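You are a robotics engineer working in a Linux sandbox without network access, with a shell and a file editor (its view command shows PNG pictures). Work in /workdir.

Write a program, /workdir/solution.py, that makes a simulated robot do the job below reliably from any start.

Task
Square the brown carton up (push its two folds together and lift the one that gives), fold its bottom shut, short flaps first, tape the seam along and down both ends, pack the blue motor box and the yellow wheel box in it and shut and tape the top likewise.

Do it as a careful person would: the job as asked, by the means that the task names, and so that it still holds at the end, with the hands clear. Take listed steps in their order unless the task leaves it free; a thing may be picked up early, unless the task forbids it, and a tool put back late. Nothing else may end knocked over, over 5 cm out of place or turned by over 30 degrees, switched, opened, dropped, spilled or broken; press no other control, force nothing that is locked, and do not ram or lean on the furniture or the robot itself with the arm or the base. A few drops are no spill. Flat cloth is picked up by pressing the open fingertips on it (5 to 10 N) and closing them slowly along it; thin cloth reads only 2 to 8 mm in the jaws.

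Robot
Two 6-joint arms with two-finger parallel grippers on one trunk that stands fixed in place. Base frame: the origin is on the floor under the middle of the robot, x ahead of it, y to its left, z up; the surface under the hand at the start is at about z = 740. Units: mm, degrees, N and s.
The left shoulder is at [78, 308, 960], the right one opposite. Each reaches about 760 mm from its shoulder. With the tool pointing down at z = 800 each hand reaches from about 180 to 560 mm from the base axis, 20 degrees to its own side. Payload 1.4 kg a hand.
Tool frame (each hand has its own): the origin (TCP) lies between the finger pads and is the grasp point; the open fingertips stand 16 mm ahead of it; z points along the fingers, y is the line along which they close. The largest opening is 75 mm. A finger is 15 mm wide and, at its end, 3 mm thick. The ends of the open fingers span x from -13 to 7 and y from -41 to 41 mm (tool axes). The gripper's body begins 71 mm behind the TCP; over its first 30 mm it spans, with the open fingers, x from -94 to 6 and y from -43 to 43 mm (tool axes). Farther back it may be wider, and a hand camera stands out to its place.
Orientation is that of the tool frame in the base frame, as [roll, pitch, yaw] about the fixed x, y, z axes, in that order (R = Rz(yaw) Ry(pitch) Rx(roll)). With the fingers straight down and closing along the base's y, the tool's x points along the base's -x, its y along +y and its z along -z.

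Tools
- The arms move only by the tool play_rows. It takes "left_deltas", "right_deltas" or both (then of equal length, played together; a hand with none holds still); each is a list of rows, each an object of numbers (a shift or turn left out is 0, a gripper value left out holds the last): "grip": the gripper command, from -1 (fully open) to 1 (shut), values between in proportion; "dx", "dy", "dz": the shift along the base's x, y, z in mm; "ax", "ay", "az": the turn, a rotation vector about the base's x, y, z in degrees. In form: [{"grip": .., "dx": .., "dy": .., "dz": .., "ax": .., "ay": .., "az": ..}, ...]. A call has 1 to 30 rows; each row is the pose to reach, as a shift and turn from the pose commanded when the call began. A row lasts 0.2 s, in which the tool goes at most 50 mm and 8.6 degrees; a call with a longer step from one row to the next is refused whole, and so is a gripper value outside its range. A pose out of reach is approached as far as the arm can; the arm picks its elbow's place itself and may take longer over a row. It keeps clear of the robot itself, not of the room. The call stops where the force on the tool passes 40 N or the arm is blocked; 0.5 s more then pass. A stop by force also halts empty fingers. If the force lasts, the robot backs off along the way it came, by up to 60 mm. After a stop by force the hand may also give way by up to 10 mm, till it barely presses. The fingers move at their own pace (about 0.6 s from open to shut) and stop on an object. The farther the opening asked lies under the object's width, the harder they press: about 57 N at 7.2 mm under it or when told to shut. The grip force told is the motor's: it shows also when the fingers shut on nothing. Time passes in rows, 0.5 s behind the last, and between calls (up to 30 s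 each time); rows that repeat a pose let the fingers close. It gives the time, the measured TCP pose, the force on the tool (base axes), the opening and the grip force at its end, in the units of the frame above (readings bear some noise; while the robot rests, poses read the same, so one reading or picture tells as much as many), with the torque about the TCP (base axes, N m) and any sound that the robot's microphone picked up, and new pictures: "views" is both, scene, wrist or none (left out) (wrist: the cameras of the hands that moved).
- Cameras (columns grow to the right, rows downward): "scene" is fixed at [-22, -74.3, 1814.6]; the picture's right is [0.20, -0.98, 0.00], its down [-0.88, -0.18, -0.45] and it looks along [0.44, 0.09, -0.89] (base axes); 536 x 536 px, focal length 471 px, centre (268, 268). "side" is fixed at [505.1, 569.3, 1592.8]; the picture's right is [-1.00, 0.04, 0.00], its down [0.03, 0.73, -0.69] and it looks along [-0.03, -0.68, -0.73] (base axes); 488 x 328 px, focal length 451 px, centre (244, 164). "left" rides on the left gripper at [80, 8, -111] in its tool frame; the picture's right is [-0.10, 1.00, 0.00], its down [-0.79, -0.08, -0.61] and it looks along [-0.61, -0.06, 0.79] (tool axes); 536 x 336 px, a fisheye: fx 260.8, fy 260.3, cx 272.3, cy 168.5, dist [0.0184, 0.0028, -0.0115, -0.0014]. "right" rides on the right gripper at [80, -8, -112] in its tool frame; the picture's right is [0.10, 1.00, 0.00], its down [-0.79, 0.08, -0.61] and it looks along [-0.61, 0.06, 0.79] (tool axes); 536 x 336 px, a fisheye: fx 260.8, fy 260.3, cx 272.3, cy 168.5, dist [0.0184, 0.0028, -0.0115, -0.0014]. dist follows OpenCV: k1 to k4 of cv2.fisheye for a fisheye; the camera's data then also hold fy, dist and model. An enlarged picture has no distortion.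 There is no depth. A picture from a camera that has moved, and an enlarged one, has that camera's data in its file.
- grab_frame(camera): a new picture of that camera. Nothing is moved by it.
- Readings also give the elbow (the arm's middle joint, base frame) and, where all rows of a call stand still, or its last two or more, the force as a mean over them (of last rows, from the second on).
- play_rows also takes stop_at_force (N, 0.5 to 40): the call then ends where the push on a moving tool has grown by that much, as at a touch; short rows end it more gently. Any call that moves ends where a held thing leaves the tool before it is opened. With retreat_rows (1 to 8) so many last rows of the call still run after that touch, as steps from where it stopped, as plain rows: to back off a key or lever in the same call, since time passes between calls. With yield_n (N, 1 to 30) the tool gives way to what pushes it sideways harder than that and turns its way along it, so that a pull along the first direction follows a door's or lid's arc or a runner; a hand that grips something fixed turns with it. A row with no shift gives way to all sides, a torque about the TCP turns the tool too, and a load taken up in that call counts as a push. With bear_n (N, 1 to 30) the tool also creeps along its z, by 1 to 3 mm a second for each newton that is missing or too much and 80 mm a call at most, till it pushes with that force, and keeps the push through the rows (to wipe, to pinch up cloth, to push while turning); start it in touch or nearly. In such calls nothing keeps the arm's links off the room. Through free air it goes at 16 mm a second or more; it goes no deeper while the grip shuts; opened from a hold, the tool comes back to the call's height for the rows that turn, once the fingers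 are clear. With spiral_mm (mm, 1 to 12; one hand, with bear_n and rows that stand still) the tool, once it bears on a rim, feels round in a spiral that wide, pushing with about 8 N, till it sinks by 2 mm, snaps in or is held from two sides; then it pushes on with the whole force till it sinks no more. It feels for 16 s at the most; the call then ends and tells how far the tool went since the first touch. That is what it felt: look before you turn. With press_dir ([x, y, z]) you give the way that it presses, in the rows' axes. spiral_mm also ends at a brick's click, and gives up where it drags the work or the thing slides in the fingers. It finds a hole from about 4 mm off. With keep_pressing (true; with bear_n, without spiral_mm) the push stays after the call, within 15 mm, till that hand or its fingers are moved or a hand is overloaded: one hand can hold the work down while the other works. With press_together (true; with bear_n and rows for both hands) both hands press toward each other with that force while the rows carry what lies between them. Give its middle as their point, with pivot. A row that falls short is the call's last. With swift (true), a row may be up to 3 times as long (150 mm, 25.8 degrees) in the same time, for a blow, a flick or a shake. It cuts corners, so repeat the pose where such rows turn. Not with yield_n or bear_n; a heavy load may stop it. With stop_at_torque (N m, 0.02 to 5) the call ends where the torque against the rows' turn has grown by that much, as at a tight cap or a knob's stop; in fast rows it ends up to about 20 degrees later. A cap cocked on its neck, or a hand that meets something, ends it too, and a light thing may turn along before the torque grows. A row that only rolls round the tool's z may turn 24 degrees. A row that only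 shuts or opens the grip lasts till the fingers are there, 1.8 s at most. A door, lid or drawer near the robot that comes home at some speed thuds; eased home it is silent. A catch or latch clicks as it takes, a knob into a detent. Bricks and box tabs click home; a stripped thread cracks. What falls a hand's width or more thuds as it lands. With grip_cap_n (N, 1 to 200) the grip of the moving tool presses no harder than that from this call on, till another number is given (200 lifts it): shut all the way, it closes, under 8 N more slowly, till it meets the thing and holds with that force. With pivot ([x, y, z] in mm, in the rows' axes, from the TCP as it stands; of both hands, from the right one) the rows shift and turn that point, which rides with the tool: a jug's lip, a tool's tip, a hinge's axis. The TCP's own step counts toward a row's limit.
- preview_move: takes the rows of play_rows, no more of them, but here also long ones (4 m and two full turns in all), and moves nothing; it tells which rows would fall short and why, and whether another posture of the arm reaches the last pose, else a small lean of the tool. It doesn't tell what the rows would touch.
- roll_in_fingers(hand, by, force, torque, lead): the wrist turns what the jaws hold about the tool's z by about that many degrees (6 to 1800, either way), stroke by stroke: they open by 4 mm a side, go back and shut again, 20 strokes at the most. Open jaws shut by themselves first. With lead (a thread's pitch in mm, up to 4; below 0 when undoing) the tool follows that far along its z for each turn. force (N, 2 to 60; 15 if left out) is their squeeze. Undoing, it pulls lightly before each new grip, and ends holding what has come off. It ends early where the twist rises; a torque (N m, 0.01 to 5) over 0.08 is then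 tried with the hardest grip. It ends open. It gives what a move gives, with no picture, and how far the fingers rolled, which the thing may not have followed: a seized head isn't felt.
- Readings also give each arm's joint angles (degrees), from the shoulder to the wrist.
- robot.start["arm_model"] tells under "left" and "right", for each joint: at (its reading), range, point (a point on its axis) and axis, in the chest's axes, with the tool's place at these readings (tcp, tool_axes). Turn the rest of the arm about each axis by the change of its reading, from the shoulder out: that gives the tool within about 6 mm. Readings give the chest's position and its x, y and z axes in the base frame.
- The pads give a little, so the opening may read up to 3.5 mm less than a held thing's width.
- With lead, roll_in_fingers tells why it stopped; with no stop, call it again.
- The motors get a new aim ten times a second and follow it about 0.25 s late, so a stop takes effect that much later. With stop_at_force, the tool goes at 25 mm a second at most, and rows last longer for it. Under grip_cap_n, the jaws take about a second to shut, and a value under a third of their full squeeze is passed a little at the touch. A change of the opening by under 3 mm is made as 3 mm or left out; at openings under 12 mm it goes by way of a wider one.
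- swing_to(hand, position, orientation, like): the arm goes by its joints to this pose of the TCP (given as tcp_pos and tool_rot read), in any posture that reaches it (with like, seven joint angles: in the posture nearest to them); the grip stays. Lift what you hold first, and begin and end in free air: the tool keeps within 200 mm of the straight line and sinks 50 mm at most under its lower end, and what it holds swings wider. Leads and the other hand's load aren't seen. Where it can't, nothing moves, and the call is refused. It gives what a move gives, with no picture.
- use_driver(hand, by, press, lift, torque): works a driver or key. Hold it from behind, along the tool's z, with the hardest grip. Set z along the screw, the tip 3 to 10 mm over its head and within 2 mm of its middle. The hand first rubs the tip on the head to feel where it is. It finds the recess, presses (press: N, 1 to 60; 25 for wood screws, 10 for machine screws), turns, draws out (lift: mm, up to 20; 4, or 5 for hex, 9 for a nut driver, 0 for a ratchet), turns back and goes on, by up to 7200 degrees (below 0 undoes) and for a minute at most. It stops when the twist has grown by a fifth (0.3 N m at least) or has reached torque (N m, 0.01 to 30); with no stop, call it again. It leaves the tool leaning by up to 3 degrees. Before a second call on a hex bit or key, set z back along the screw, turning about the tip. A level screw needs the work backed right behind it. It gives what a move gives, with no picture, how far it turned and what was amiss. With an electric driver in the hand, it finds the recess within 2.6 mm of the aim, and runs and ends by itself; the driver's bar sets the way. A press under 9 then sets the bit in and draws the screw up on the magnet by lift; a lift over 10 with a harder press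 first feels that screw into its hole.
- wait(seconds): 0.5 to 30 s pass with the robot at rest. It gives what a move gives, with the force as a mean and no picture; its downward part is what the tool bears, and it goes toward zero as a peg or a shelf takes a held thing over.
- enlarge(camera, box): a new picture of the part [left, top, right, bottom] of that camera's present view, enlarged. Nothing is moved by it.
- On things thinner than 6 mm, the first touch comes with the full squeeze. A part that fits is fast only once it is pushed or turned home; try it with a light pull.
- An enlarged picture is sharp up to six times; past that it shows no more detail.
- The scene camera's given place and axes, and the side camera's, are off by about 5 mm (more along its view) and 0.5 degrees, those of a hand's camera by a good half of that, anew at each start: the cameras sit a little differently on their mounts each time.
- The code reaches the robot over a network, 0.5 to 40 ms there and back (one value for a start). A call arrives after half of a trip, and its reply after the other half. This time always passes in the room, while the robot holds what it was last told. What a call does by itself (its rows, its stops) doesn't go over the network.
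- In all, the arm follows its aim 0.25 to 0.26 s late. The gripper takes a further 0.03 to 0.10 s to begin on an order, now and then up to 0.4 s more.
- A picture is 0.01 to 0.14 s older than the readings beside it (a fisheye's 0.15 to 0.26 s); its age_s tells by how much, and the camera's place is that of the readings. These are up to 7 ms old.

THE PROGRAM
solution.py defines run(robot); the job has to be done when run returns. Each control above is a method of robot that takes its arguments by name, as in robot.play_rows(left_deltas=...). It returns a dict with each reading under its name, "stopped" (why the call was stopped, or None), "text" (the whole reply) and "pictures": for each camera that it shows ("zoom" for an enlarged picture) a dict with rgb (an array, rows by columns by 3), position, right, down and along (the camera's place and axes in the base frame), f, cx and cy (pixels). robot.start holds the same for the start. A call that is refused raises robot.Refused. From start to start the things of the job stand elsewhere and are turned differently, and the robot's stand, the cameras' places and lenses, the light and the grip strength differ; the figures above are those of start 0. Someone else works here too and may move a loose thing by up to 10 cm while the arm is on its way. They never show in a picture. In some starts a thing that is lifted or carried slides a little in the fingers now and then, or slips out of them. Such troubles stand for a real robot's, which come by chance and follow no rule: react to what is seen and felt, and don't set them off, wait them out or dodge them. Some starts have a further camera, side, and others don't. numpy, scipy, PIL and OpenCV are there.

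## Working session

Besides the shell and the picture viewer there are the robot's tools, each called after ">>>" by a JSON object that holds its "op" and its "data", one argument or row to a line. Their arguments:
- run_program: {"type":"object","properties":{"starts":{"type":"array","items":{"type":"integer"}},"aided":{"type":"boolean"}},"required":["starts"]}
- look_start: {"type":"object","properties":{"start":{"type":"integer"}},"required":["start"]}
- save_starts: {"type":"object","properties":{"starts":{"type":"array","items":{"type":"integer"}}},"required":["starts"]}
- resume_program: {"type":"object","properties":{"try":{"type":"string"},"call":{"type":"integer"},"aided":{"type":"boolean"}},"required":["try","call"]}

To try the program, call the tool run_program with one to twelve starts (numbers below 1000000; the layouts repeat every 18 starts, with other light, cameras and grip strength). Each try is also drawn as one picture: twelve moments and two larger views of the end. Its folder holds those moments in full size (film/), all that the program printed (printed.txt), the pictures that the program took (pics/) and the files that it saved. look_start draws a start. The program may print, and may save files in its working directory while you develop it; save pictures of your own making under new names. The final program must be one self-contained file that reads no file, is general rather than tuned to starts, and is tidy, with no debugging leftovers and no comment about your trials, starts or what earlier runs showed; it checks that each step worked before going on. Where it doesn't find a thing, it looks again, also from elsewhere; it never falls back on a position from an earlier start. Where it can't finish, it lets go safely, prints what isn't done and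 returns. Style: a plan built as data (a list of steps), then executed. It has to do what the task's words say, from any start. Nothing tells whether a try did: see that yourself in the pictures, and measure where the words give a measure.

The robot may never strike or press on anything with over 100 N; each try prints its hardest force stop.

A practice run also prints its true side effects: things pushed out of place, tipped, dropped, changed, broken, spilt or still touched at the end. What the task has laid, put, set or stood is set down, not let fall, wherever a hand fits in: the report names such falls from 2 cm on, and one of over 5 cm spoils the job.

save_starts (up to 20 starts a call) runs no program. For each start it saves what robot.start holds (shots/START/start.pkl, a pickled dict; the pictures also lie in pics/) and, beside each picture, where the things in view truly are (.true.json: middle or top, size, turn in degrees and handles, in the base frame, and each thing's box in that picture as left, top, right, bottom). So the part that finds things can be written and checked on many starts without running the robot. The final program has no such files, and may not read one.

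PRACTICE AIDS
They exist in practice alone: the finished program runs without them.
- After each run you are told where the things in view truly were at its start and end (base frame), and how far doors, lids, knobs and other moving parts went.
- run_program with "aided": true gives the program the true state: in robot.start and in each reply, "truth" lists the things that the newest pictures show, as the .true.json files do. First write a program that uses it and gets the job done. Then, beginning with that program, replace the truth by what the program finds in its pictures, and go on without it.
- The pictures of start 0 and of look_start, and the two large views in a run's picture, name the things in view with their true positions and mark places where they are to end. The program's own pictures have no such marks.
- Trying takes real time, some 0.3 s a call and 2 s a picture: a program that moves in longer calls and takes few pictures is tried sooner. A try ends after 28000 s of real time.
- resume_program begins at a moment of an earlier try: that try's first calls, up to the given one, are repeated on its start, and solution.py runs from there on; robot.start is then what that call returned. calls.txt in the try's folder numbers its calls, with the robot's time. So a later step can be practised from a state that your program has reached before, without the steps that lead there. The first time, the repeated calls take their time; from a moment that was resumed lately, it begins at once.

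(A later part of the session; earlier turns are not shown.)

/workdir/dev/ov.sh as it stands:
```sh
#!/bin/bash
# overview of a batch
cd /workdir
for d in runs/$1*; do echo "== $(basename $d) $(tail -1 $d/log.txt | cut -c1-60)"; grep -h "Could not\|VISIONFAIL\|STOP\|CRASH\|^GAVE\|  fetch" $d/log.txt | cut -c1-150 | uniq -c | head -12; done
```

>>> {"op": "run_program", "data": {
  "starts": [112,119,122,121,111,115,117,125,118,108,110],
  "aided": true
}}

```text
start 112: the program ran to its end; ended at 888 s after 464 calls; force stops 0; side effects: none; picture: runs/085_start112/film.png
truly, at the start (base frame, mm): brown carton middle [260.0, 2.0, 742.0], turned -67.0 degrees; blue motor box middle [407.0, 360.0, 764.0], turned -66.0 degrees; brown carton inside top [219.0, -15.0, 828.0], turned -67.0 degrees; yellow wheel box middle [312.0, 227.0, 760.0], turned -31.0 degrees; brown carton left wall middle [246.0, 34.0, 749.0], turned to 2.0 degrees (shut 90.0, open 0.0); brown carton left bottom flap middle [163.0, -1.0, 749.0], turned to 0.0 degrees (shut 90.0, open 0.0); brown carton front bottom flap middle [173.0, -35.0, 742.0], turned to 0.0 degrees (shut 90.0, open 0.0); brown carton left top flap middle [329.0, 70.0, 749.0], turned to 0.0 degrees (shut 90.0, open 0.0); brown carton front top flap middle [346.0, 39.0, 742.0], turned to 0.0 degrees (shut 90.0, open 0.0); brown carton back wall middle [327.0, -154.0, 752.0], turned to 178.0 degrees (shut 90.0, open 0.0); brown carton back bottom flap middle [240.0, -191.0, 752.0], turned to 0.0 degrees (shut 90.0, open 0.0); brown carton back top flap middle [413.0, -117.0, 752.0], turned to 0.0 degrees (shut 90.0, open 0.0); brown carton right wall middle [340.0, -187.0, 745.0], turned to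 2.0 degrees (shut 90.0, open 0.0); brown carton right bottom flap middle [258.0, -222.0, 745.0], turned to -0.0 degrees (shut 90.0, open 0.0); leaflet middle [595.0, -90.0, 873.0], turned -88.0 degrees; red tape gun middle [371.0, -413.0, 769.0], turned 11.0 degrees
truly, at the end (base frame, mm): brown carton middle [272.0, -258.0, 876.0], turned -57.0 degrees; blue motor box middle [407.0, 360.0, 764.0], turned -66.0 degrees; brown carton inside top [346.0, -211.0, 921.0], turned -57.0 degrees; yellow wheel box middle [286.0, 404.0, 760.0], turned 24.0 degrees; red tape gun middle [374.0, -416.0, 769.0], turned 9.0 degrees; brown carton front top flap middle [273.0, -258.0, 783.0], turned to 0.0 degrees (shut 90.0, open 0.0); brown carton right wall middle [413.0, -316.0, 876.0], turned to 87.7 degrees (shut 90.0, open 0.0); brown carton front bottom flap middle [302.0, -239.0, 953.0], turned to 53.2 degrees (shut 90.0, open 0.0); brown carton right bottom flap middle [391.0, -279.0, 922.0], turned to 92.2 degrees (shut 90.0, open 0.0); brown carton right top flap middle [413.0, -316.0, 787.0], turned to 0.2 degrees (shut 90.0, open 0.0); brown carton left wall middle [282.0, -111.0, 876.0], turned to 87.7 degrees (shut 90.0, open 0.0); brown carton left bottom flap middle [304.0, -148.0, 923.0], turned to 90.2 degrees (shut 90.0, open 0.0); brown carton back bottom flap middle [393.0, -188.0, 953.0], turned to 53.0 degrees (shut 90.0, open 0.0); brown carton back wall middle [422.0, -169.0, 876.0], turned to 92.3 degrees (shut 90.0, open 0.0); brown carton left top flap middle [282.0, -112.0, 787.0], turned to 1.1 degrees (shut 90.0, open 0.0)
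truly, parts that move: brown carton left wall turns from 90 (shut) to 0 (open) degrees: 2 at the start, 2 to 135.1 on the way, 87.7 at the end; brown carton left bottom flap turns from 90 (shut) to 0 (open) degrees: 0 at the start, 0 to 149 on the way, 90.2 at the end; brown carton front bottom flap turns from 90 (shut) to 0 (open) degrees: 0 at the start, -0.9 to 90.3 on the way, 53.2 at the end; brown carton left top flap turns from 90 (shut) to 0 (open) degrees: 0 at the start, 0 to 5.8 on the way, 1.1 at the end; brown carton front top flap turns from 90 (shut) to 0 (open) degrees: 0 at the start, 0 to 1.8 on the way, 0 at the end; brown carton back wall turns from 90 (shut) to 0 (open) degrees: 178 at the start, 45 to 178 on the way, 92.3 at the end; brown carton back bottom flap turns from 90 (shut) to 0 (open) degrees: 0 at the start, -1.5 to 90.3 on the way, 53 at the end; brown carton back top flap turns from 90 (shut) to 0 (open) degrees: 0 at the start, -0.5 to 1.6 on the way, 1.5 at the end
GAVE UP in 9

start 119: the program ran to its end; ended at 1584 s after 757 calls; force stops 0; side effects: none; picture: runs/085_start119/film.png
truly, at the start (base frame, mm): brown carton middle [285.0, -114.0, 742.0], turned -130.0 degrees; blue motor box middle [506.0, 4.0, 764.0], turned -145.0 degrees; brown carton inside top [251.0, -86.0, 828.0], turned -130.0 degrees; yellow wheel box middle [434.0, 81.0, 760.0], turned -8.0 degrees; brown carton back top flap middle [247.0, -305.0, 752.0], turned to 0.0 degrees (shut 90.0, open 0.0); leaflet middle [498.0, -383.0, 873.0], turned -135.0 degrees; brown carton back wall middle [176.0, -245.0, 752.0], turned to 178.0 degrees (shut 90.0, open 0.0); brown carton front top flap middle [357.0, -175.0,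 742.0], turned to 0.0 degrees (shut 90.0, open 0.0); brown carton left top flap middle [376.0, -145.0, 749.0], turned to 0.0 degrees (shut 90.0, open 0.0); brown carton left wall middle [307.0, -88.0, 749.0], turned to 2.0 degrees (shut 90.0, open 0.0); brown carton back bottom flap middle [104.0, -184.0, 752.0], turned to 0.0 degrees (shut 90.0, open 0.0); brown carton front bottom flap middle [213.0, -54.0, 742.0], turned to 0.0 degrees (shut 90.0, open 0.0); brown carton left bottom flap middle [239.0, -30.0, 749.0], turned to 0.0 degrees (shut 90.0, open 0.0); red tape gun middle [31.0, -442.0, 769.0], turned -47.0 degrees
truly, at the end (base frame, mm): brown carton middle [512.0, 52.0, 792.0], turned -36.0 degrees; blue motor box middle [486.0, 27.0, 770.0], turned -39.0 degrees; brown carton inside top [461.0, -18.0, 748.0], turned -36.0 degrees; yellow wheel box middle [447.0, -27.0, 766.0], turned 143.0 degrees; leaflet middle [498.0, -383.0, 873.0], turned -135.0 degrees; brown carton left wall middle [365.0, 52.0, 792.0], turned to 88.0 degrees (shut 90.0, open 0.0); brown carton left top flap middle [401.0, 28.0, 839.0], turned to 90.0 degrees (shut 90.0, open 0.0); red tape gun middle [28.0, -442.0, 769.0], turned -49.0 degrees; brown carton back wall middle [414.0, -92.0, 792.0], turned to 92.0 degrees (shut 90.0, open 0.0); brown carton back top flap middle [440.0, -57.0, 843.0], turned to 90.2 degrees (shut 90.0, open 0.0); brown carton front top flap middle [487.0, 17.0, 843.0], turned to 90.2 degrees (shut 90.0, open 0.0); brown carton left bottom flap middle [401.0, 28.0, 745.0], turned to 89.7 degrees (shut 90.0, open 0.0); brown carton right top flap middle [526.0, -67.0, 837.0], turned to 92.3 degrees (shut 90.0, open 0.0); brown carton back bottom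 flap middle [440.0, -57.0, 742.0], turned to 90.0 degrees (shut 90.0, open 0.0); brown carton right wall middle [562.0, -92.0, 792.0], turned to 88.0 degrees (shut 90.0, open 0.0)
truly, parts that move: brown carton back top flap turns from 90 (shut) to 0 (open) degrees: 0 at the start, -0.5 to 90.3 on the way, 90.2 at the end; brown carton back wall turns from 90 (shut) to 0 (open) degrees: 178 at the start, 45 to 178 on the way, 92 at the end; brown carton front top flap turns from 90 (shut) to 0 (open) degrees: 0 at the start, -0.5 to 90.3 on the way, 90.2 at the end; brown carton left top flap turns from 90 (shut) to 0 (open) degrees: 0 at the start, 0 to 110.4 on the way, 90 at the end; brown carton left wall turns from 90 (shut) to 0 (open) degrees: 2 at the start, 2 to 135 on the way, 88 at the end; brown carton back bottom flap turns from 90 (shut) to 0 (open) degrees: 0 at the start, -1.5 to 90.3 on the way, 90 at the end; brown carton front bottom flap turns from 90 (shut) to 0 (open) degrees: 0 at the start, -0.9 to 90.3 on the way, 90 at the end; brown carton left bottom flap turns from 90 (shut) to 0 (open) degrees: 0 at the start, 0 to 146.8 on the way, 89.7 at the end
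[757] end t=1584

start 122: the program ran to its end; ended at 1657 s after 792 calls; force stops 0; side effects: none; picture: runs/085_start122/film.png
truly, at the start (base frame, mm): brown carton middle [293.0, -173.0, 742.0], turned -135.0 degrees; blue motor box middle [461.0, -76.0, 764.0], turned 36.0 degrees; brown carton inside top [262.0, -142.0, 828.0], turned -135.0 degrees; yellow wheel box middle [556.0, 36.0, 760.0], turned 117.0 degrees; brown carton left top flap middle [382.0, -212.0, 749.0], turned to 0.0 degrees (shut 90.0, open 0.0); brown carton front top flap middle [360.0, -240.0, 742.0], turned to 0.0 degrees (shut 90.0, open 0.0); brown carton left wall middle [318.0, -148.0, 749.0], turned to 2.0 degrees (shut 90.0, open 0.0); brown carton back top flap middle [240.0, -360.0, 752.0], turned to 0.0 degrees (shut 90.0, open 0.0); brown carton left bottom flap middle [255.0, -85.0, 749.0], turned to 0.0 degrees (shut 90.0, open 0.0); brown carton back wall middle [173.0, -293.0, 752.0], turned to 178.0 degrees (shut 90.0, open 0.0); brown carton front bottom flap middle [227.0, -107.0, 742.0], turned to 0.0 degrees (shut 90.0, open 0.0); leaflet middle [445.0, -445.0, 873.0], turned -135.0 degrees; brown carton back bottom flap middle [107.0, -227.0, 752.0], turned to 0.0 degrees (shut 90.0, open 0.0)
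truly, at the end (base frame, mm): brown carton middle [542.0, 13.0, 792.0], turned -42.0 degrees; blue motor box middle [517.0, -5.0, 770.0], turned 135.0 degrees; brown carton inside top [484.0, -52.0, 748.0], turned -42.0 degrees; yellow wheel box middle [471.0, -54.0, 766.0], turned -42.0 degrees; leaflet middle [445.0, -445.0, 873.0], turned -135.0 degrees; brown carton left wall middle [396.0, 28.0, 792.0], turned to 87.7 degrees (shut 90.0, open 0.0); brown carton left top flap middle [429.0, 0.0, 839.0], turned to 90.0 degrees (shut 90.0, open 0.0); brown carton back wall middle [430.0, -120.0, 792.0], turned to 92.3 degrees (shut 90.0, open 0.0); red tape gun middle [3.0, -498.0, 769.0], turned -34.0 degrees; brown carton back top flap middle [459.0, -88.0, 843.0], turned to 90.2 degrees (shut 90.0, open 0.0); brown carton front top flap middle [513.0, -19.0, 843.0], turned to 90.2 degrees (shut 90.0, open 0.0); brown carton right top flap middle [543.0, -108.0, 838.0], turned to 91.7 degrees (shut 90.0, open 0.0); brown carton left bottom flap middle [429.0, 0.0, 745.0], turned to 89.7 degrees (shut 90.0, open 0.0); brown carton back bottom flap middle [459.0, -88.0, 742.0], turned to 90.0 degrees (shut 90.0, open 0.0)
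truly, parts that move: brown carton left top flap turns from 90 (shut) to 0 (open) degrees: 0 at the start, -0.1 to 114.7 on the way, 90 at the end; brown carton front top flap turns from 90 (shut) to 0 (open) degrees: 0 at the start, -12.1 to 90.3 on the way, 90.2 at the end; brown carton left wall turns from 90 (shut) to 0 (open) degrees: 2 at the start, 2 to 135 on the way, 87.7 at the end; brown carton back top flap turns from 90 (shut) to 0 (open) degrees: 0 at the start, -13.6 to 90.3 on the way, 90.2 at the end; brown carton left bottom flap turns from 90 (shut) to 0 (open) degrees: 0 at the start, 0 to 149.9 on the way, 89.7 at the end; brown carton back wall turns from 90 (shut) to 0 (open) degrees: 178 at the start, 45 to 178 on the way, 92.3 at the end; brown carton front bottom flap turns from 90 (shut) to 0 (open) degrees: 0 at the start, -0.3 to 90.3 on the way, 90 at the end; brown carton back bottom flap turns from 90 (shut) to 0 (open) degrees: 0 at the start, -0.7 to 90.3 on the way, 90 at the end
[792] end t=1657

start 121: the program ran to its end; ended at 1419 s after 688 calls; force stops 0; side effects: none; picture: runs/085_start121/film.png
truly, at the start (base frame, mm): brown carton middle [351.0, 121.0, 742.0], turned -82.0 degrees; blue motor box middle [336.0, 425.0, 764.0], turned 148.0 degrees; brown carton inside top [307.0, 114.0, 828.0], turned -82.0 degrees; yellow wheel box middle [579.0, 337.0, 760.0], turned -21.0 degrees; brown carton back bottom flap middle [283.0, -61.0, 752.0], turned to 0.0 degrees (shut 90.0, open 0.0); brown carton front bottom flap middle [258.0, 107.0, 742.0], turned to 0.0 degrees (shut 90.0, open 0.0); brown carton back wall middle [375.0, -47.0, 752.0], turned to 178.0 degrees (shut 90.0,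 open 0.0); brown carton left bottom flap middle [257.0, 143.0, 749.0], turned to 0.0 degrees (shut 90.0, open 0.0); brown carton left wall middle [346.0, 156.0, 749.0], turned to 2.0 degrees (shut 90.0, open 0.0); brown carton back top flap middle [468.0, -33.0, 752.0], turned to 0.0 degrees (shut 90.0, open 0.0); brown carton left top flap middle [435.0, 169.0, 749.0], turned to 0.0 degrees (shut 90.0, open 0.0); brown carton front top flap middle [444.0, 135.0, 742.0], turned to 0.0 degrees (shut 90.0, open 0.0); leaflet middle [697.0, 55.0, 873.0], turned -90.0 degrees
truly, at the end (base frame, mm): brown carton middle [493.0, -28.0, 792.0], turned -49.0 degrees; blue motor box middle [457.0, -41.0, 770.0], turned 138.0 degrees; brown carton inside top [427.0, -85.0, 748.0], turned -49.0 degrees; yellow wheel box middle [408.0, -88.0, 766.0], turned -47.0 degrees; brown carton left wall middle [349.0, 4.0, 792.0], turned to 87.9 degrees (shut 90.0, open 0.0); brown carton left top flap middle [379.0, -27.0, 839.0], turned to 90.0 degrees (shut 90.0, open 0.0); red tape gun middle [478.0, -371.0, 769.0], turned 34.0 degrees; brown carton back top flap middle [398.0, -119.0, 843.0], turned to 90.2 degrees (shut 90.0, open 0.0); brown carton back wall middle [366.0, -147.0, 792.0], turned to 92.1 degrees (shut 90.0, open 0.0); brown carton right top flap middle [480.0, -148.0, 839.0], turned to 90.0 degrees (shut 90.0, open 0.0); brown carton front top flap middle [460.0, -57.0, 843.0], turned to 90.3 degrees (shut 90.0, open 0.0); brown carton left bottom flap middle [379.0, -27.0, 745.0], turned to 89.7 degrees (shut 90.0, open 0.0); brown carton right wall middle [509.0, -179.0, 792.0], turned to 87.9 degrees (shut 90.0, open 0.0)
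truly, parts that move: brown carton back bottom flap turns from 90 (shut) to 0 (open) degrees: 0 at the start, -0.4 to 90.3 on the way, 90 at the end; brown carton front bottom flap turns from 90 (shut) to 0 (open) degrees: 0 at the start, -0.8 to 90.3 on the way, 90 at the end; brown carton back wall turns from 90 (shut) to 0 (open) degrees: 178 at the start, 45 to 178 on the way, 92.1 at the end; brown carton left bottom flap turns from 90 (shut) to 0 (open) degrees: 0 at the start, 0 to 152.9 on the way, 89.7 at the end; brown carton left wall turns from 90 (shut) to 0 (open) degrees: 2 at the start, 2 to 135.1 on the way, 87.9 at the end; brown carton back top flap turns from 90 (shut) to 0 (open) degrees: 0 at the start, -0.8 to 90.3 on the way, 90.2 at the end; brown carton left top flap turns from 90 (shut) to 0 (open) degrees: 0 at the start, 0 to 115.1 on the way, 90 at the end; brown carton front top flap turns from 90 (shut) to 0 (open) degrees: 0 at the start, -0.4 to 90.3 on the way, 90.3 at the end
[688] end t=1419

start 111: the program ran to its end; ended at 1318 s after 629 calls; force stops 0; side effects: none; picture: runs/085_start111/film.png
truly, at the start (base frame, mm): brown carton middle [383.0, 92.0, 742.0], turned -109.0 degrees; blue motor box middle [518.0, 289.0, 764.0], turned 74.0 degrees; brown carton inside top [341.0, 107.0, 828.0], turned -109.0 degrees; yellow wheel box middle [270.0, 397.0, 760.0], turned 15.0 degrees; red tape gun middle [401.0, -357.0, 769.0], turned 24.0 degrees; brown carton left bottom flap middle [309.0, 155.0, 749.0], turned to 0.0 degrees (shut 90.0, open 0.0); brown carton right top flap middle [402.0, -131.0, 745.0], turned to -0.0 degrees (shut 90.0, open 0.0); brown carton right wall middle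 [317.0, -102.0, 745.0], turned to 2.0 degrees (shut 90.0, open 0.0); brown carton front bottom flap middle [294.0, 123.0, 742.0], turned to 0.0 degrees (shut 90.0, open 0.0); brown carton back top flap middle [417.0, -99.0, 752.0], turned to 0.0 degrees (shut 90.0, open 0.0); brown carton back wall middle [328.0, -68.0, 752.0], turned to 178.0 degrees (shut 90.0, open 0.0); brown carton left wall middle [395.0, 126.0, 749.0], turned to 2.0 degrees (shut 90.0, open 0.0); brown carton right bottom flap middle [232.0, -73.0, 745.0], turned to -0.0 degrees (shut 90.0, open 0.0); brown carton back bottom flap middle [239.0, -38.0, 752.0], turned to 0.0 degrees (shut 90.0, open 0.0); brown carton left top flap middle [480.0, 96.0, 749.0], turned to 0.0 degrees (shut 90.0, open 0.0); brown carton front top flap middle [472.0, 62.0, 742.0], turned to 0.0 degrees (shut 90.0, open 0.0)
truly, at the end (base frame, mm): brown carton middle [463.0, -59.0, 792.0], turned -52.0 degrees; blue motor box middle [429.0, -73.0, 770.0], turned 131.0 degrees; brown carton inside top [395.0, -113.0, 748.0], turned -52.0 degrees; yellow wheel box middle [373.0, -109.0, 766.0], turned -50.0 degrees; red tape gun middle [403.0, -364.0, 769.0], turned 24.0 degrees; brown carton left wall middle [321.0, -19.0, 792.0], turned to 87.8 degrees (shut 90.0, open 0.0); brown carton left top flap middle [349.0, -52.0, 839.0], turned to 90.0 degrees (shut 90.0, open 0.0); brown carton back top flap middle [365.0, -145.0, 843.0], turned to 90.2 degrees (shut 90.0, open 0.0); brown carton back wall middle [331.0, -171.0, 792.0], turned to 92.2 degrees (shut 90.0, open 0.0); brown carton right top flap middle [444.0, -178.0, 839.0], turned to 90.7 degrees (shut 90.0, open 0.0); brown carton right wall middle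 [472.0, -211.0, 792.0], turned to 87.8 degrees (shut 90.0, open 0.0); brown carton front top flap middle [429.0, -85.0, 843.0], turned to 90.3 degrees (shut 90.0, open 0.0)
truly, parts that move: brown carton left bottom flap turns from 90 (shut) to 0 (open) degrees: 0 at the start, 0 to 155.1 on the way, 89.7 at the end; brown carton right top flap turns from 90 (shut) to 0 (open) degrees: -0 at the start, -0.3 to 149.7 on the way, 90.7 at the end; brown carton right wall turns from 90 (shut) to 0 (open) degrees: 2 at the start, 2 to 135.1 on the way, 87.8 at the end; brown carton front bottom flap turns from 90 (shut) to 0 (open) degrees: 0 at the start, -0.6 to 90.4 on the way, 90 at the end; brown carton back top flap turns from 90 (shut) to 0 (open) degrees: 0 at the start, -1.3 to 90.3 on the way, 90.2 at the end; brown carton back wall turns from 90 (shut) to 0 (open) degrees: 178 at the start, 45 to 178 on the way, 92.2 at the end; brown carton left wall turns from 90 (shut) to 0 (open) degrees: 2 at the start, 2 to 135.1 on the way, 87.8 at the end; brown carton right bottom flap turns from 90 (shut) to 0 (open) degrees: -0 at the start, -0.1 to 152.4 on the way, 89.8 at the end
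[629] end t=1318

start 115: the program ran to its end; ended at 1248 s after 611 calls; force stops 0; side effects: none; picture: runs/085_start115/film.png
truly, at the start (base frame, mm): blue motor box middle [584.0, 368.0, 764.0], turned -155.0 degrees; brown carton inside top [456.0, 68.0, 828.0], turned -86.0 degrees; yellow wheel box middle [373.0, 344.0, 760.0], turned -115.0 degrees; brown carton back bottom flap middle [418.0, -105.0, 752.0], turned to 0.0 degrees (shut 90.0, open 0.0); brown carton front bottom flap middle [407.0, 65.0, 742.0], turned to 0.0 degrees (shut 90.0, open 0.0); brown carton left bottom flap middle [408.0, 100.0, 749.0], turned to 0.0 degrees (shut 90.0, open 0.0); brown carton back wall middle [512.0, -98.0, 752.0], turned to 178.0 degrees (shut 90.0, open 0.0); brown carton left wall middle [498.0, 106.0, 749.0], turned to 2.0 degrees (shut 90.0, open 0.0); brown carton back top flap middle [606.0, -92.0, 752.0], turned to 0.0 degrees (shut 90.0, open 0.0); brown carton front top flap middle [594.0, 78.0, 742.0], turned to 0.0 degrees (shut 90.0, open 0.0); brown carton left top flap middle [588.0, 112.0, 749.0], turned to 0.0 degrees (shut 90.0, open 0.0)
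truly, at the end (base frame, mm): brown carton middle [533.0, 16.0, 792.0], turned -42.0 degrees; blue motor box middle [502.0, 0.0, 770.0], turned 145.0 degrees; brown carton inside top [475.0, -48.0, 748.0], turned -42.0 degrees; yellow wheel box middle [462.0, -51.0, 766.0], turned 140.0 degrees; red tape gun middle [496.0, -364.0, 769.0], turned 9.0 degrees; brown carton left wall middle [386.0, 31.0, 792.0], turned to 87.7 degrees (shut 90.0, open 0.0); brown carton back wall middle [422.0, -117.0, 792.0], turned to 92.3 degrees (shut 90.0, open 0.0); brown carton left top flap middle [420.0, 3.0, 839.0], turned to 90.0 degrees (shut 90.0, open 0.0); brown carton back top flap middle [451.0, -85.0, 843.0], turned to 90.2 degrees (shut 90.0, open 0.0); brown carton right top flap middle [535.0, -104.0, 839.0], turned to 90.0 degrees (shut 90.0, open 0.0); brown carton front top flap middle [504.0, -16.0, 843.0], turned to 90.3 degrees (shut 90.0, open 0.0); brown carton left bottom flap middle [420.0, 3.0, 745.0], turned to 89.7 degrees (shut 90.0, open 0.0); brown carton back bottom flap middle [451.0, -85.0, 742.0], turned to 90.0 degrees (shut 90.0, open 0.0); brown carton right wall middle [568.0, -132.0, 792.0], turned to 87.7 degrees (shut 90.0, open 0.0)
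truly, parts that move: brown carton back bottom flap turns from 90 (shut) to 0 (open) degrees: 0 at the start, 0 to 90.3 on the way, 90 at the end; brown carton front bottom flap turns from 90 (shut) to 0 (open) degrees: 0 at the start, -0.7 to 90.3 on the way, 90 at the end; brown carton left bottom flap turns from 90 (shut) to 0 (open) degrees: 0 at the start, 0 to 151.1 on the way, 89.7 at the end; brown carton back wall turns from 90 (shut) to 0 (open) degrees: 178 at the start, 45 to 178 on the way, 92.3 at the end; brown carton left wall turns from 90 (shut) to 0 (open) degrees: 2 at the start, 2 to 135 on the way, 87.7 at the end; brown carton back top flap turns from 90 (shut) to 0 (open) degrees: 0 at the start, -1 to 90.3 on the way, 90.2 at the end; brown carton front top flap turns from 90 (shut) to 0 (open) degrees: 0 at the start, 0 to 90.3 on the way, 90.3 at the end; brown carton left top flap turns from 90 (shut) to 0 (open) degrees: 0 at the start, 0 to 111.3 on the way, 90 at the end
[611] end t=1248

start 117: the program ran to its end; ended at 1264 s after 616 calls; force stops 0; side effects: none; picture: runs/085_start117/film.png
truly, at the start (base frame, mm): brown carton middle [430.0, 85.0, 742.0], turned -90.0 degrees; blue motor box middle [545.0, 365.0, 764.0], turned -132.0 degrees; brown carton inside top [385.0, 85.0, 828.0], turned -90.0 degrees; yellow wheel box middle [311.0, 380.0, 760.0], turned 75.0 degrees; red tape gun middle [454.0, -346.0, 769.0], turned 10.0 degrees; brown carton right bottom flap middle [340.0, -120.0, 745.0], turned to -0.0 degrees (shut 90.0, open 0.0); brown carton left bottom flap middle [340.0, 120.0, 749.0], turned to 0.0 degrees (shut 90.0, open 0.0); brown carton right wall middle [430.0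, -120.0, 745.0], turned to 2.0 degrees (shut 90.0, open 0.0); brown carton back bottom flap middle [336.0, -85.0, 752.0], turned to 0.0 degrees (shut 90.0, open 0.0); brown carton left wall middle [430.0, 120.0, 749.0], turned to 2.0 degrees (shut 90.0, open 0.0); brown carton back wall middle [430.0, -85.0, 752.0], turned to 178.0 degrees (shut 90.0, open 0.0); brown carton front bottom flap middle [336.0, 85.0, 742.0], turned to 0.0 degrees (shut 90.0, open 0.0); brown carton left top flap middle [520.0, 120.0, 749.0], turned to 0.0 degrees (shut 90.0, open 0.0); brown carton back top flap middle [524.0, -85.0, 752.0], turned to 0.0 degrees (shut 90.0, open 0.0); brown carton front top flap middle [524.0, 85.0, 742.0], turned to 0.0 degrees (shut 90.0, open 0.0)
truly, at the end (base frame, mm): brown carton middle [492.0, 41.0, 792.0], turned -37.0 degrees; blue motor box middle [464.0, 20.0, 770.0], turned 146.0 degrees; brown carton inside top [439.0, -28.0, 748.0], turned -37.0 degrees; yellow wheel box middle [421.0, -31.0, 766.0], turned -37.0 degrees; brown carton left top flap middle [380.0, 19.0, 839.0], turned to 90.0 degrees (shut 90.0, open 0.0); brown carton left wall middle [345.0, 43.0, 792.0], turned to 87.8 degrees (shut 90.0, open 0.0); red tape gun middle [453.0, -347.0, 769.0], turned 12.0 degrees; brown carton front top flap middle [466.0, 6.0, 843.0], turned to 90.3 degrees (shut 90.0, open 0.0); brown carton left bottom flap middle [380.0, 19.0, 745.0], turned to 89.7 degrees (shut 90.0, open 0.0); brown carton back top flap middle [418.0, -67.0, 843.0], turned to 90.2 degrees (shut 90.0, open 0.0); brown carton back wall middle [392.0, -101.0, 792.0], turned to 92.2 degrees (shut 90.0, open 0.0)
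truly, parts that move: brown carton right bottom flap turns from 90 (shut) to 0 (open) degrees: -0 at the start, -0.1 to 151.2 on the way, 89.7 at the end; brown carton left bottom flap turns from 90 (shut) to 0 (open) degrees: 0 at the start, 0 to 147.3 on the way, 89.7 at the end; brown carton right wall turns from 90 (shut) to 0 (open) degrees: 2 at the start, 2 to 135.1 on the way, 87.8 at the end; brown carton back bottom flap turns from 90 (shut) to 0 (open) degrees: 0 at the start, 0 to 90.3 on the way, 90 at the end; brown carton left wall turns from 90 (shut) to 0 (open) degrees: 2 at the start, 2 to 135.1 on the way, 87.8 at the end; brown carton back wall turns from 90 (shut) to 0 (open) degrees: 178 at the start, 45 to 178 on the way, 92.2 at the end; brown carton front bottom flap turns from 90 (shut) to 0 (open) degrees: 0 at the start, -0.7 to 90.3 on the way, 90 at the end; brown carton left top flap turns from 90 (shut) to 0 (open) degrees: 0 at the start, -1.4 to 110.8 on the way, 90 at the end
[616] end t=1264

start 125: the program ran to its end; ended at 1134 s after 579 calls; force stops 1, the hardest at 46 N; side effects: carton right top is still touched; picture: runs/085_start125/film.png
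truly, at the start (base frame, mm): brown carton middle [355.0, 100.0, 742.0], turned -92.0 degrees; blue motor box middle [532.0, 264.0, 764.0], turned -93.0 degrees; brown carton inside top [311.0, 102.0, 828.0], turned -92.0 degrees; yellow wheel box middle [556.0, 453.0, 760.0], turned -66.0 degrees; brown carton back bottom flap middle [254.0, -66.0, 752.0], turned to 0.0 degrees (shut 90.0, open 0.0); brown carton back wall middle [348.0, -70.0, 752.0], turned to 178.0 degrees (shut 90.0, open 0.0); brown carton front bottom flap middle [262.0, 104.0, 742.0], turned to 0.0 degrees (shut 90.0, open 0.0); brown carton left bottom flap middle [267.0, 139.0, 749.0], turned to 0.0 degrees (shut 90.0, open 0.0); brown carton left wall middle [357.0, 135.0, 749.0], turned to 2.0 degrees (shut 90.0, open 0.0); brown carton back top flap middle [442.0, -74.0, 752.0], turned to 0.0 degrees (shut 90.0, open 0.0); brown carton front top flap middle [449.0, 96.0, 742.0], turned to 0.0 degrees (shut 90.0, open 0.0); brown carton left top flap middle [447.0, 131.0, 749.0], turned to 0.0 degrees (shut 90.0, open 0.0)
truly, at the end (base frame, mm): brown carton middle [559.0, -19.0, 796.0], turned -96.0 degrees; blue motor box middle [448.0, 349.0, 764.0], turned -173.0 degrees; brown carton inside top [473.0, -10.0, 749.0], turned -96.0 degrees; yellow wheel box middle [448.0, 472.0, 760.0], turned -165.0 degrees; brown carton right top flap middle [458.0, -131.0, 884.0], turned to 2.0 degrees (shut 90.0, open 0.0); brown carton back top flap middle [384.0, -5.0, 886.0], turned to 0.9 degrees (shut 90.0, open 0.0); brown carton right wall middle [459.0, -133.0, 794.0], turned to 88.6 degrees (shut 90.0, open 0.0); brown carton front top flap middle [556.0, -19.0, 890.0], turned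 to 0.3 degrees (shut 90.0, open 0.0); brown carton back wall middle [385.0, -5.0, 792.0], turned to 91.4 degrees (shut 90.0, open 0.0); brown carton right bottom flap middle [464.0, -90.0, 747.0], turned to 89.8 degrees (shut 90.0, open 0.0); brown carton back bottom flap middle [429.0, -9.0, 742.0], turned to 89.9 degrees (shut 90.0, open 0.0); brown carton left top flap middle [483.0, 109.0, 884.0], turned to 1.1 degrees (shut 90.0, open 0.0); brown carton front bottom flap middle [517.0, -14.0, 744.0], turned to 90.1 degrees (shut 90.0, open 0.0); brown carton left bottom flap middle [482.0, 66.0, 747.0], turned to 89.8 degrees (shut 90.0, open 0.0); brown carton left wall middle [484.0, 109.0, 794.0], turned to 88.6 degrees (shut 90.0, open 0.0); red tape gun middle [477.0, -389.0, 769.0], turned 75.0 degrees
truly, parts that move: brown carton back bottom flap turns from 90 (shut) to 0 (open) degrees: 0 at the start, -1.5 to 90.4 on the way, 89.9 at the end; brown carton back wall turns from 90 (shut) to 0 (open) degrees: 178 at the start, 45 to 178 on the way, 91.4 at the end; brown carton front bottom flap turns from 90 (shut) to 0 (open) degrees: 0 at the start, -1 to 90.4 on the way, 90.1 at the end; brown carton left bottom flap turns from 90 (shut) to 0 (open) degrees: 0 at the start, 0 to 151.8 on the way, 89.8 at the end; brown carton left wall turns from 90 (shut) to 0 (open) degrees: 2 at the start, 2 to 135.1 on the way, 88.6 at the end; brown carton back top flap turns from 90 (shut) to 0 (open) degrees: 0 at the start, -1.3 to 3 on the way, 0.9 at the end; brown carton front top flap turns from 90 (shut) to 0 (open) degrees: 0 at the start, -0.5 to 1.7 on the way, 0.3 at the end; brown carton left top flap turns from 90 (shut) to 0 (open) degrees: 0 at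 the start, 0 to 9.5 on the way, 1.1 at the end
GAVE UP in 10

start 118: the program ran to its end; ended at 1968 s after 937 calls; force stops 1, the hardest at 40 N; side effects: none; picture: runs/085_start118/film.png
truly, at the start (base frame, mm): brown carton middle [329.0, -138.0, 742.0], turned -135.0 degrees; blue motor box middle [629.0, -71.0, 764.0], turned -54.0 degrees; brown carton inside top [297.0, -106.0, 828.0], turned -135.0 degrees; yellow wheel box middle [393.0, 88.0, 760.0], turned 136.0 degrees; leaflet middle [480.0, -409.0, 873.0], turned -135.0 degrees; brown carton front top flap middle [395.0, -204.0, 742.0], turned to 0.0 degrees (shut 90.0, open 0.0); brown carton back top flap middle [275.0, -324.0, 752.0], turned to 0.0 degrees (shut 90.0, open 0.0); brown carton left top flap middle [417.0, -177.0, 749.0], turned to 0.0 degrees (shut 90.0, open 0.0); brown carton left wall middle [354.0, -113.0, 749.0], turned to 2.0 degrees (shut 90.0, open 0.0); brown carton back wall middle [209.0, -258.0, 752.0], turned to 178.0 degrees (shut 90.0, open 0.0); brown carton front bottom flap middle [262.0, -72.0, 742.0], turned to 0.0 degrees (shut 90.0, open 0.0); brown carton left bottom flap middle [290.0, -49.0, 749.0], turned to 0.0 degrees (shut 90.0, open 0.0); brown carton back bottom flap middle [142.0, -192.0, 752.0], turned to 0.0 degrees (shut 90.0, open 0.0); red tape gun middle [41.0, -460.0, 769.0], turned -35.0 degrees
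truly, at the end (base frame, mm): brown carton middle [500.0, 50.0, 792.0], turned -37.0 degrees; blue motor box middle [475.0, 26.0, 770.0], turned 142.0 degrees; brown carton inside top [448.0, -19.0, 748.0], turned -37.0 degrees; yellow wheel box middle [432.0, -24.0, 766.0], turned -37.0 degrees; leaflet middle [480.0, -409.0, 873.0], turned -135.0 degrees; brown carton left wall middle [353.0, 52.0, 792.0], turned to 87.8 degrees (shut 90.0, open 0.0); brown carton left top flap middle [389.0, 27.0, 839.0], turned to 90.0 degrees (shut 90.0, open 0.0); red tape gun middle [38.0, -462.0, 769.0], turned -33.0 degrees; brown carton back wall middle [401.0, -92.0, 792.0], turned to 92.2 degrees (shut 90.0, open 0.0); brown carton back top flap middle [427.0, -58.0, 843.0], turned to 90.2 degrees (shut 90.0, open 0.0); brown carton front top flap middle [474.0, 16.0, 843.0], turned to 90.3 degrees (shut 90.0, open 0.0); brown carton left bottom flap middle [389.0, 27.0, 745.0], turned to 89.7 degrees (shut 90.0, open 0.0); brown carton right top flap middle [513.0, -69.0, 837.0], turned to 92.4 degrees (shut 90.0, open 0.0); brown carton back bottom flap middle [427.0, -58.0, 742.0], turned to 90.0 degrees (shut 90.0, open 0.0); brown carton right wall middle [548.0, -94.0, 792.0], turned to 87.8 degrees (shut 90.0, open 0.0)
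truly, parts that move: brown carton front top flap turns from 90 (shut) to 0 (open) degrees: 0 at the start, 0 to 90.3 on the way, 90.3 at the end; brown carton back top flap turns from 90 (shut) to 0 (open) degrees: 0 at the start, -1.2 to 90.3 on the way, 90.2 at the end; brown carton left top flap turns from 90 (shut) to 0 (open) degrees: 0 at the start, -0.3 to 111.5 on the way, 90 at the end; brown carton left wall turns from 90 (shut) to 0 (open) degrees: 2 at the start, 2 to 135 on the way, 87.8 at the end; brown carton back wall turns from 90 (shut) to 0 (open) degrees: 178 at the start, 45 to 178 on the way, 92.2 at the end; brown carton front bottom flap turns from 90 (shut) to 0 (open) degrees: 0 at the start, -0.8 to 90.3 on the way, 90 at the end; brown carton left bottom flap turns from 90 (shut) to 0 (open) degrees: 0 at the start, 0 to 152.4 on the way, 89.7 at the end; brown carton back bottom flap turns from 90 (shut) to 0 (open) degrees: 0 at the start, 0 to 90.3 on the way, 90 at the end
[937] end t=1968

start 108: the program ran to its end; ended at 1399 s after 668 calls; force stops 0; side effects: none; picture: runs/085_start108/film.png
truly, at the start (base frame, mm): brown carton middle [511.0, -171.0, 742.0], turned -136.0 degrees; blue motor box middle [668.0, -21.0, 764.0], turned -43.0 degrees; brown carton inside top [480.0, -139.0, 828.0], turned -136.0 degrees; yellow wheel box middle [592.0, 81.0, 760.0], turned -133.0 degrees; brown carton back bottom flap middle [324.0, -223.0, 752.0], turned to 0.0 degrees (shut 90.0, open 0.0); brown carton right bottom flap middle [302.0, -250.0, 745.0], turned to -0.0 degrees (shut 90.0, open 0.0); brown carton back wall middle [390.0, -290.0, 752.0], turned to 178.0 degrees (shut 90.0,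 open 0.0); brown carton back top flap middle [455.0, -357.0, 752.0], turned to 0.0 degrees (shut 90.0, open 0.0); brown carton front bottom flap middle [446.0, -104.0, 742.0], turned to 0.0 degrees (shut 90.0, open 0.0); brown carton left bottom flap middle [473.0, -82.0, 749.0], turned to 0.0 degrees (shut 90.0, open 0.0); brown carton left wall middle [536.0, -147.0, 749.0], turned to 2.0 degrees (shut 90.0, open 0.0); brown carton front top flap middle [577.0, -238.0, 742.0], turned to 0.0 degrees (shut 90.0, open 0.0); brown carton left top flap middle [599.0, -211.0, 749.0], turned to 0.0 degrees (shut 90.0, open 0.0); red tape gun middle [183.0, -499.0, 769.0], turned -27.0 degrees; leaflet middle [669.0, -372.0, 873.0], turned -132.0 degrees
truly, at the end (base frame, mm): brown carton middle [542.0, -28.0, 792.0], turned -41.0 degrees; blue motor box middle [505.0, -43.0, 770.0], turned 139.0 degrees; brown carton inside top [485.0, -94.0, 748.0], turned -41.0 degrees; yellow wheel box middle [464.0, -95.0, 766.0], turned -43.0 degrees; red tape gun middle [175.0, -507.0, 769.0], turned -27.0 degrees; brown carton back wall middle [426.0, -158.0, 792.0], turned to 89.3 degrees (shut 90.0, open 0.0); brown carton back top flap middle [455.0, -125.0, 843.0], turned to 90.2 degrees (shut 90.0, open 0.0); brown carton left wall middle [392.0, -14.0, 792.0], turned to 90.7 degrees (shut 90.0, open 0.0); brown carton left top flap middle [424.0, -42.0, 839.0], turned to 89.9 degrees (shut 90.0, open 0.0); brown carton right top flap middle [544.0, -144.0, 839.0], turned to 90.3 degrees (shut 90.0, open 0.0); brown carton back bottom flap middle [455.0, -125.0, 742.0], turned to 90.0 degrees (shut 90.0, open 0.0); brown carton right wall middle [576.0, -173.0, 792.0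], turned to 90.7 degrees (shut 90.0, open 0.0)
truly, parts that move: brown carton back bottom flap turns from 90 (shut) to 0 (open) degrees: 0 at the start, -0.4 to 90.3 on the way, 90 at the end; brown carton right bottom flap turns from 90 (shut) to 0 (open) degrees: -0 at the start, -0.1 to 151.8 on the way, 89.7 at the end; brown carton back wall turns from 90 (shut) to 0 (open) degrees: 178 at the start, 45 to 178 on the way, 89.3 at the end; brown carton back top flap turns from 90 (shut) to 0 (open) degrees: 0 at the start, -15.5 to 90.5 on the way, 90.2 at the end; brown carton front bottom flap turns from 90 (shut) to 0 (open) degrees: 0 at the start, -1.9 to 90.4 on the way, 90 at the end; brown carton left bottom flap turns from 90 (shut) to 0 (open) degrees: 0 at the start, 0 to 143.2 on the way, 89.7 at the end; brown carton left wall turns from 90 (shut) to 0 (open) degrees: 2 at the start, 2 to 135.1 on the way, 90.7 at the end; brown carton front top flap turns from 90 (shut) to 0 (open) degrees: 0 at the start, -13.1 to 90.3 on the way, 90.2 at the end
[668] end t=1399

start 110: the program ran to its end; ended at 1494 s after 715 calls; force stops 0; side effects: none; picture: runs/085_start110/film.png
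truly, at the start (base frame, mm): brown carton middle [340.0, -203.0, 742.0], turned -133.0 degrees; blue motor box middle [653.0, -31.0, 764.0], turned 40.0 degrees; brown carton inside top [307.0, -173.0, 828.0], turned -133.0 degrees; yellow wheel box middle [446.0, -22.0, 760.0], turned 86.0 degrees; brown carton back top flap middle [294.0, -392.0, 752.0], turned to 0.0 degrees (shut 90.0, open 0.0); brown carton back wall middle [225.0, -328.0, 752.0], turned to 178.0 degrees (shut 90.0, open 0.0); brown carton front top flap middle [409.0, -266.0, 742.0], turned to 0.0 degrees (shut 90.0, open 0.0); brown carton left top flap middle [430.0, -238.0, 749.0], turned to 0.0 degrees (shut 90.0, open 0.0); brown carton left wall middle [364.0, -177.0, 749.0], turned to 2.0 degrees (shut 90.0, open 0.0); brown carton back bottom flap middle [156.0, -265.0, 752.0], turned to 0.0 degrees (shut 90.0, open 0.0); leaflet middle [543.0, -440.0, 873.0], turned -136.0 degrees; brown carton front bottom flap middle [271.0, -140.0, 742.0], turned to 0.0 degrees (shut 90.0, open 0.0); brown carton left bottom flap middle [297.0, -116.0, 749.0], turned to 0.0 degrees (shut 90.0, open 0.0); red tape gun middle [110.0, -522.0, 769.0], turned -55.0 degrees
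truly, at the end (base frame, mm): brown carton middle [517.0, 20.0, 792.0], turned -42.0 degrees; blue motor box middle [491.0, -1.0, 770.0], turned 137.0 degrees; brown carton inside top [459.0, -45.0, 748.0], turned -42.0 degrees; yellow wheel box middle [443.0, -48.0, 766.0], turned 139.0 degrees; leaflet middle [543.0, -440.0, 873.0], turned -136.0 degrees; red tape gun middle [107.0, -525.0, 769.0], turned -55.0 degrees; brown carton back wall middle [405.0, -114.0, 792.0], turned to 92.2 degrees (shut 90.0, open 0.0); brown carton back top flap middle [434.0, -82.0, 843.0], turned to 90.2 degrees (shut 90.0, open 0.0); brown carton left wall middle [370.0, 34.0, 792.0], turned to 87.8 degrees (shut 90.0, open 0.0); brown carton left top flap middle [404.0, 7.0, 839.0], turned to 90.0 degrees (shut 90.0, open 0.0); brown carton right top flap middle [519.0, -101.0, 838.0], turned to 91.8 degrees (shut 90.0, open 0.0); brown carton front top flap middle [488.0, -12.0, 843.0], turned to 90.3 degrees (shut 90.0, open 0.0); brown carton back bottom flap middle [434.0, -82.0, 742.0], turned to 90.0 degrees (shut 90.0, open 0.0); brown carton right wall middle [552.0, -128.0, 792.0], turned to 87.8 degrees (shut 90.0, open 0.0); brown carton left bottom flap middle [404.0, 7.0, 745.0], turned to 89.7 degrees (shut 90.0, open 0.0); brown carton right bottom flap middle [519.0, -101.0, 745.0], turned to 89.8 degrees (shut 90.0, open 0.0)
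truly, parts that move: brown carton back top flap turns from 90 (shut) to 0 (open) degrees: 0 at the start, -13.8 to 90.3 on the way, 90.2 at the end; brown carton back wall turns from 90 (shut) to 0 (open) degrees: 178 at the start, 45 to 178 on the way, 92.2 at the end; brown carton front top flap turns from 90 (shut) to 0 (open) degrees: 0 at the start, -12.5 to 90.3 on the way, 90.3 at the end; brown carton left top flap turns from 90 (shut) to 0 (open) degrees: 0 at the start, 0 to 110.4 on the way, 90 at the end; brown carton left wall turns from 90 (shut) to 0 (open) degrees: 2 at the start, 2 to 135.1 on the way, 87.8 at the end; brown carton back bottom flap turns from 90 (shut) to 0 (open) degrees: 0 at the start, -1.5 to 90.3 on the way, 90 at the end; brown carton front bottom flap turns from 90 (shut) to 0 (open) degrees: 0 at the start, -1.5 to 90.3 on the way, 90 at the end; brown carton left bottom flap turns from 90 (shut) to 0 (open) degrees: 0 at the start, 0 to 152.8 on the way, 89.7 at the end
[715] end t=1494
```

```bash
cd /workdir && bash dev/ov.sh 085 2>&1 | cut -c1-200
```

```text
== 085_start108 [668] end t=1399
== 085_start110 [715] end t=1494
      1    STOP stopped in row 4 (right hand): the held thing left the tool; the commanded pose is now the measured one ['stopped in row 4 (right hand): the h
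      1 Could not clear the work place: stopped in row 4 (right hand): the held thing left the tool; the commanded pose is now the measured one.
      1 Could not clear the work place: the yellow wheel box is not between the fingers.
== 085_start111 [629] end t=1318
      1 Could not pack the blue motor box: the blue motor box is not between the fingers.
== 085_start112 GAVE UP in 9
      7 Could not tape the bottom: the tape gun's boss is not between the fingers.
      1 GAVE UP in 9
== 085_start115 [611] end t=1248
== 085_start117 [616] end t=1264
== 085_start118 [937] end t=1968
      1    STOP stopped in row 9 (left hand): the force on the tool passed its limit at 40 N (the readings are from after the stop); the commanded pose is now
      1 Could not square the carton up: stopped in row 9 (left hand): the force on the tool passed its limit at 40 N (the readings are from after the stop); t
      1 Could not stand it with its bottom up: the hands cannot reach there.
      1 Could not tape the bottom: the tape does not lie all along the seam and down both ends.
      1 Could not tape the top: the tape does not lie all along the seam and down both ends.
== 085_start119 [757] end t=1584
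      1 VISIONFAIL 89 spot yellow wheel box
      1 VISIONFAIL 104 spot blue motor box
      1 VISIONFAIL 361 spot tape gun
      1 VISIONFAIL 364 spot tape gun
      1 VISIONFAIL 379 spot tape gun
      1 VISIONFAIL 383 spot tape gun
      1 VISIONFAIL 423 spot tape gun
      1 VISIONFAIL 475 inspect
      1 Could not turn the carton over: the carton did not swing right round.
      1 VISIONFAIL 496 inspect
      1 VISIONFAIL 514 inspect
      1 VISIONFAIL 548 spot blue motor box
== 085_start121 [688] end t=1419
      1 VISIONFAIL 395 inspect
      1 Could not turn the carton over: the carton did not swing right round.
      1 VISIONFAIL 416 inspect
      1 VISIONFAIL 434 inspect
== 085_start122 [792] end t=1657
      1 Could not stand it with its bottom up: the hands cannot reach there.
== 085_start125 GAVE UP in 10
      1 Could not tape the bottom: the tape does not lie all along the seam and down both ends.
      1    STOP stopped in row 14 (right hand): the held thing left the tool; the commanded pose is now the measured one ['stopped in row 14 (right hand): the
      1 Could not tape the bottom: stopped in row 14 (right hand): the held thing left the tool; the commanded pose is now the measured one.
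      1 Could not tape the bottom: the hands cannot reach there.
      1 Could not tape the bottom: the tape gun's boss is not between the fingers.
      1    STOP stopped in row 13 (right hand): the force on the tool passed its limit at 46 N (the readings are from after the stop); the commanded pose is n
      1 Could not turn the carton over: stopped in row 13 (right hand): the force on the tool passed its limit at 46 N (the readings are from after the stop);
      1    STOP None ['right hand out of reach, approached as far as the arm can: row 1 (row 1: joint 5 at its end (1 is at the shoulder); short by 14.0 mm an
      1    STOP None ['right hand out of reach, approached as far as the arm can: row 1 (row 1: joint 5 at its end (1 is at the shoulder); short by 21.0 mm an
      1    STOP None ['right hand out of reach, approached as far as the arm can: row 1 (row 1: joint 5 at its end (1 is at the shoulder); short by 12.0 mm an
      1 Could not turn the carton over: a pose was out of reach.
      1    STOP None ['right hand out of reach, approached as far as the arm can: row 1 (row 1: joint 5 at its end (1 is at the shoulder); short by 14.0 mm an
```

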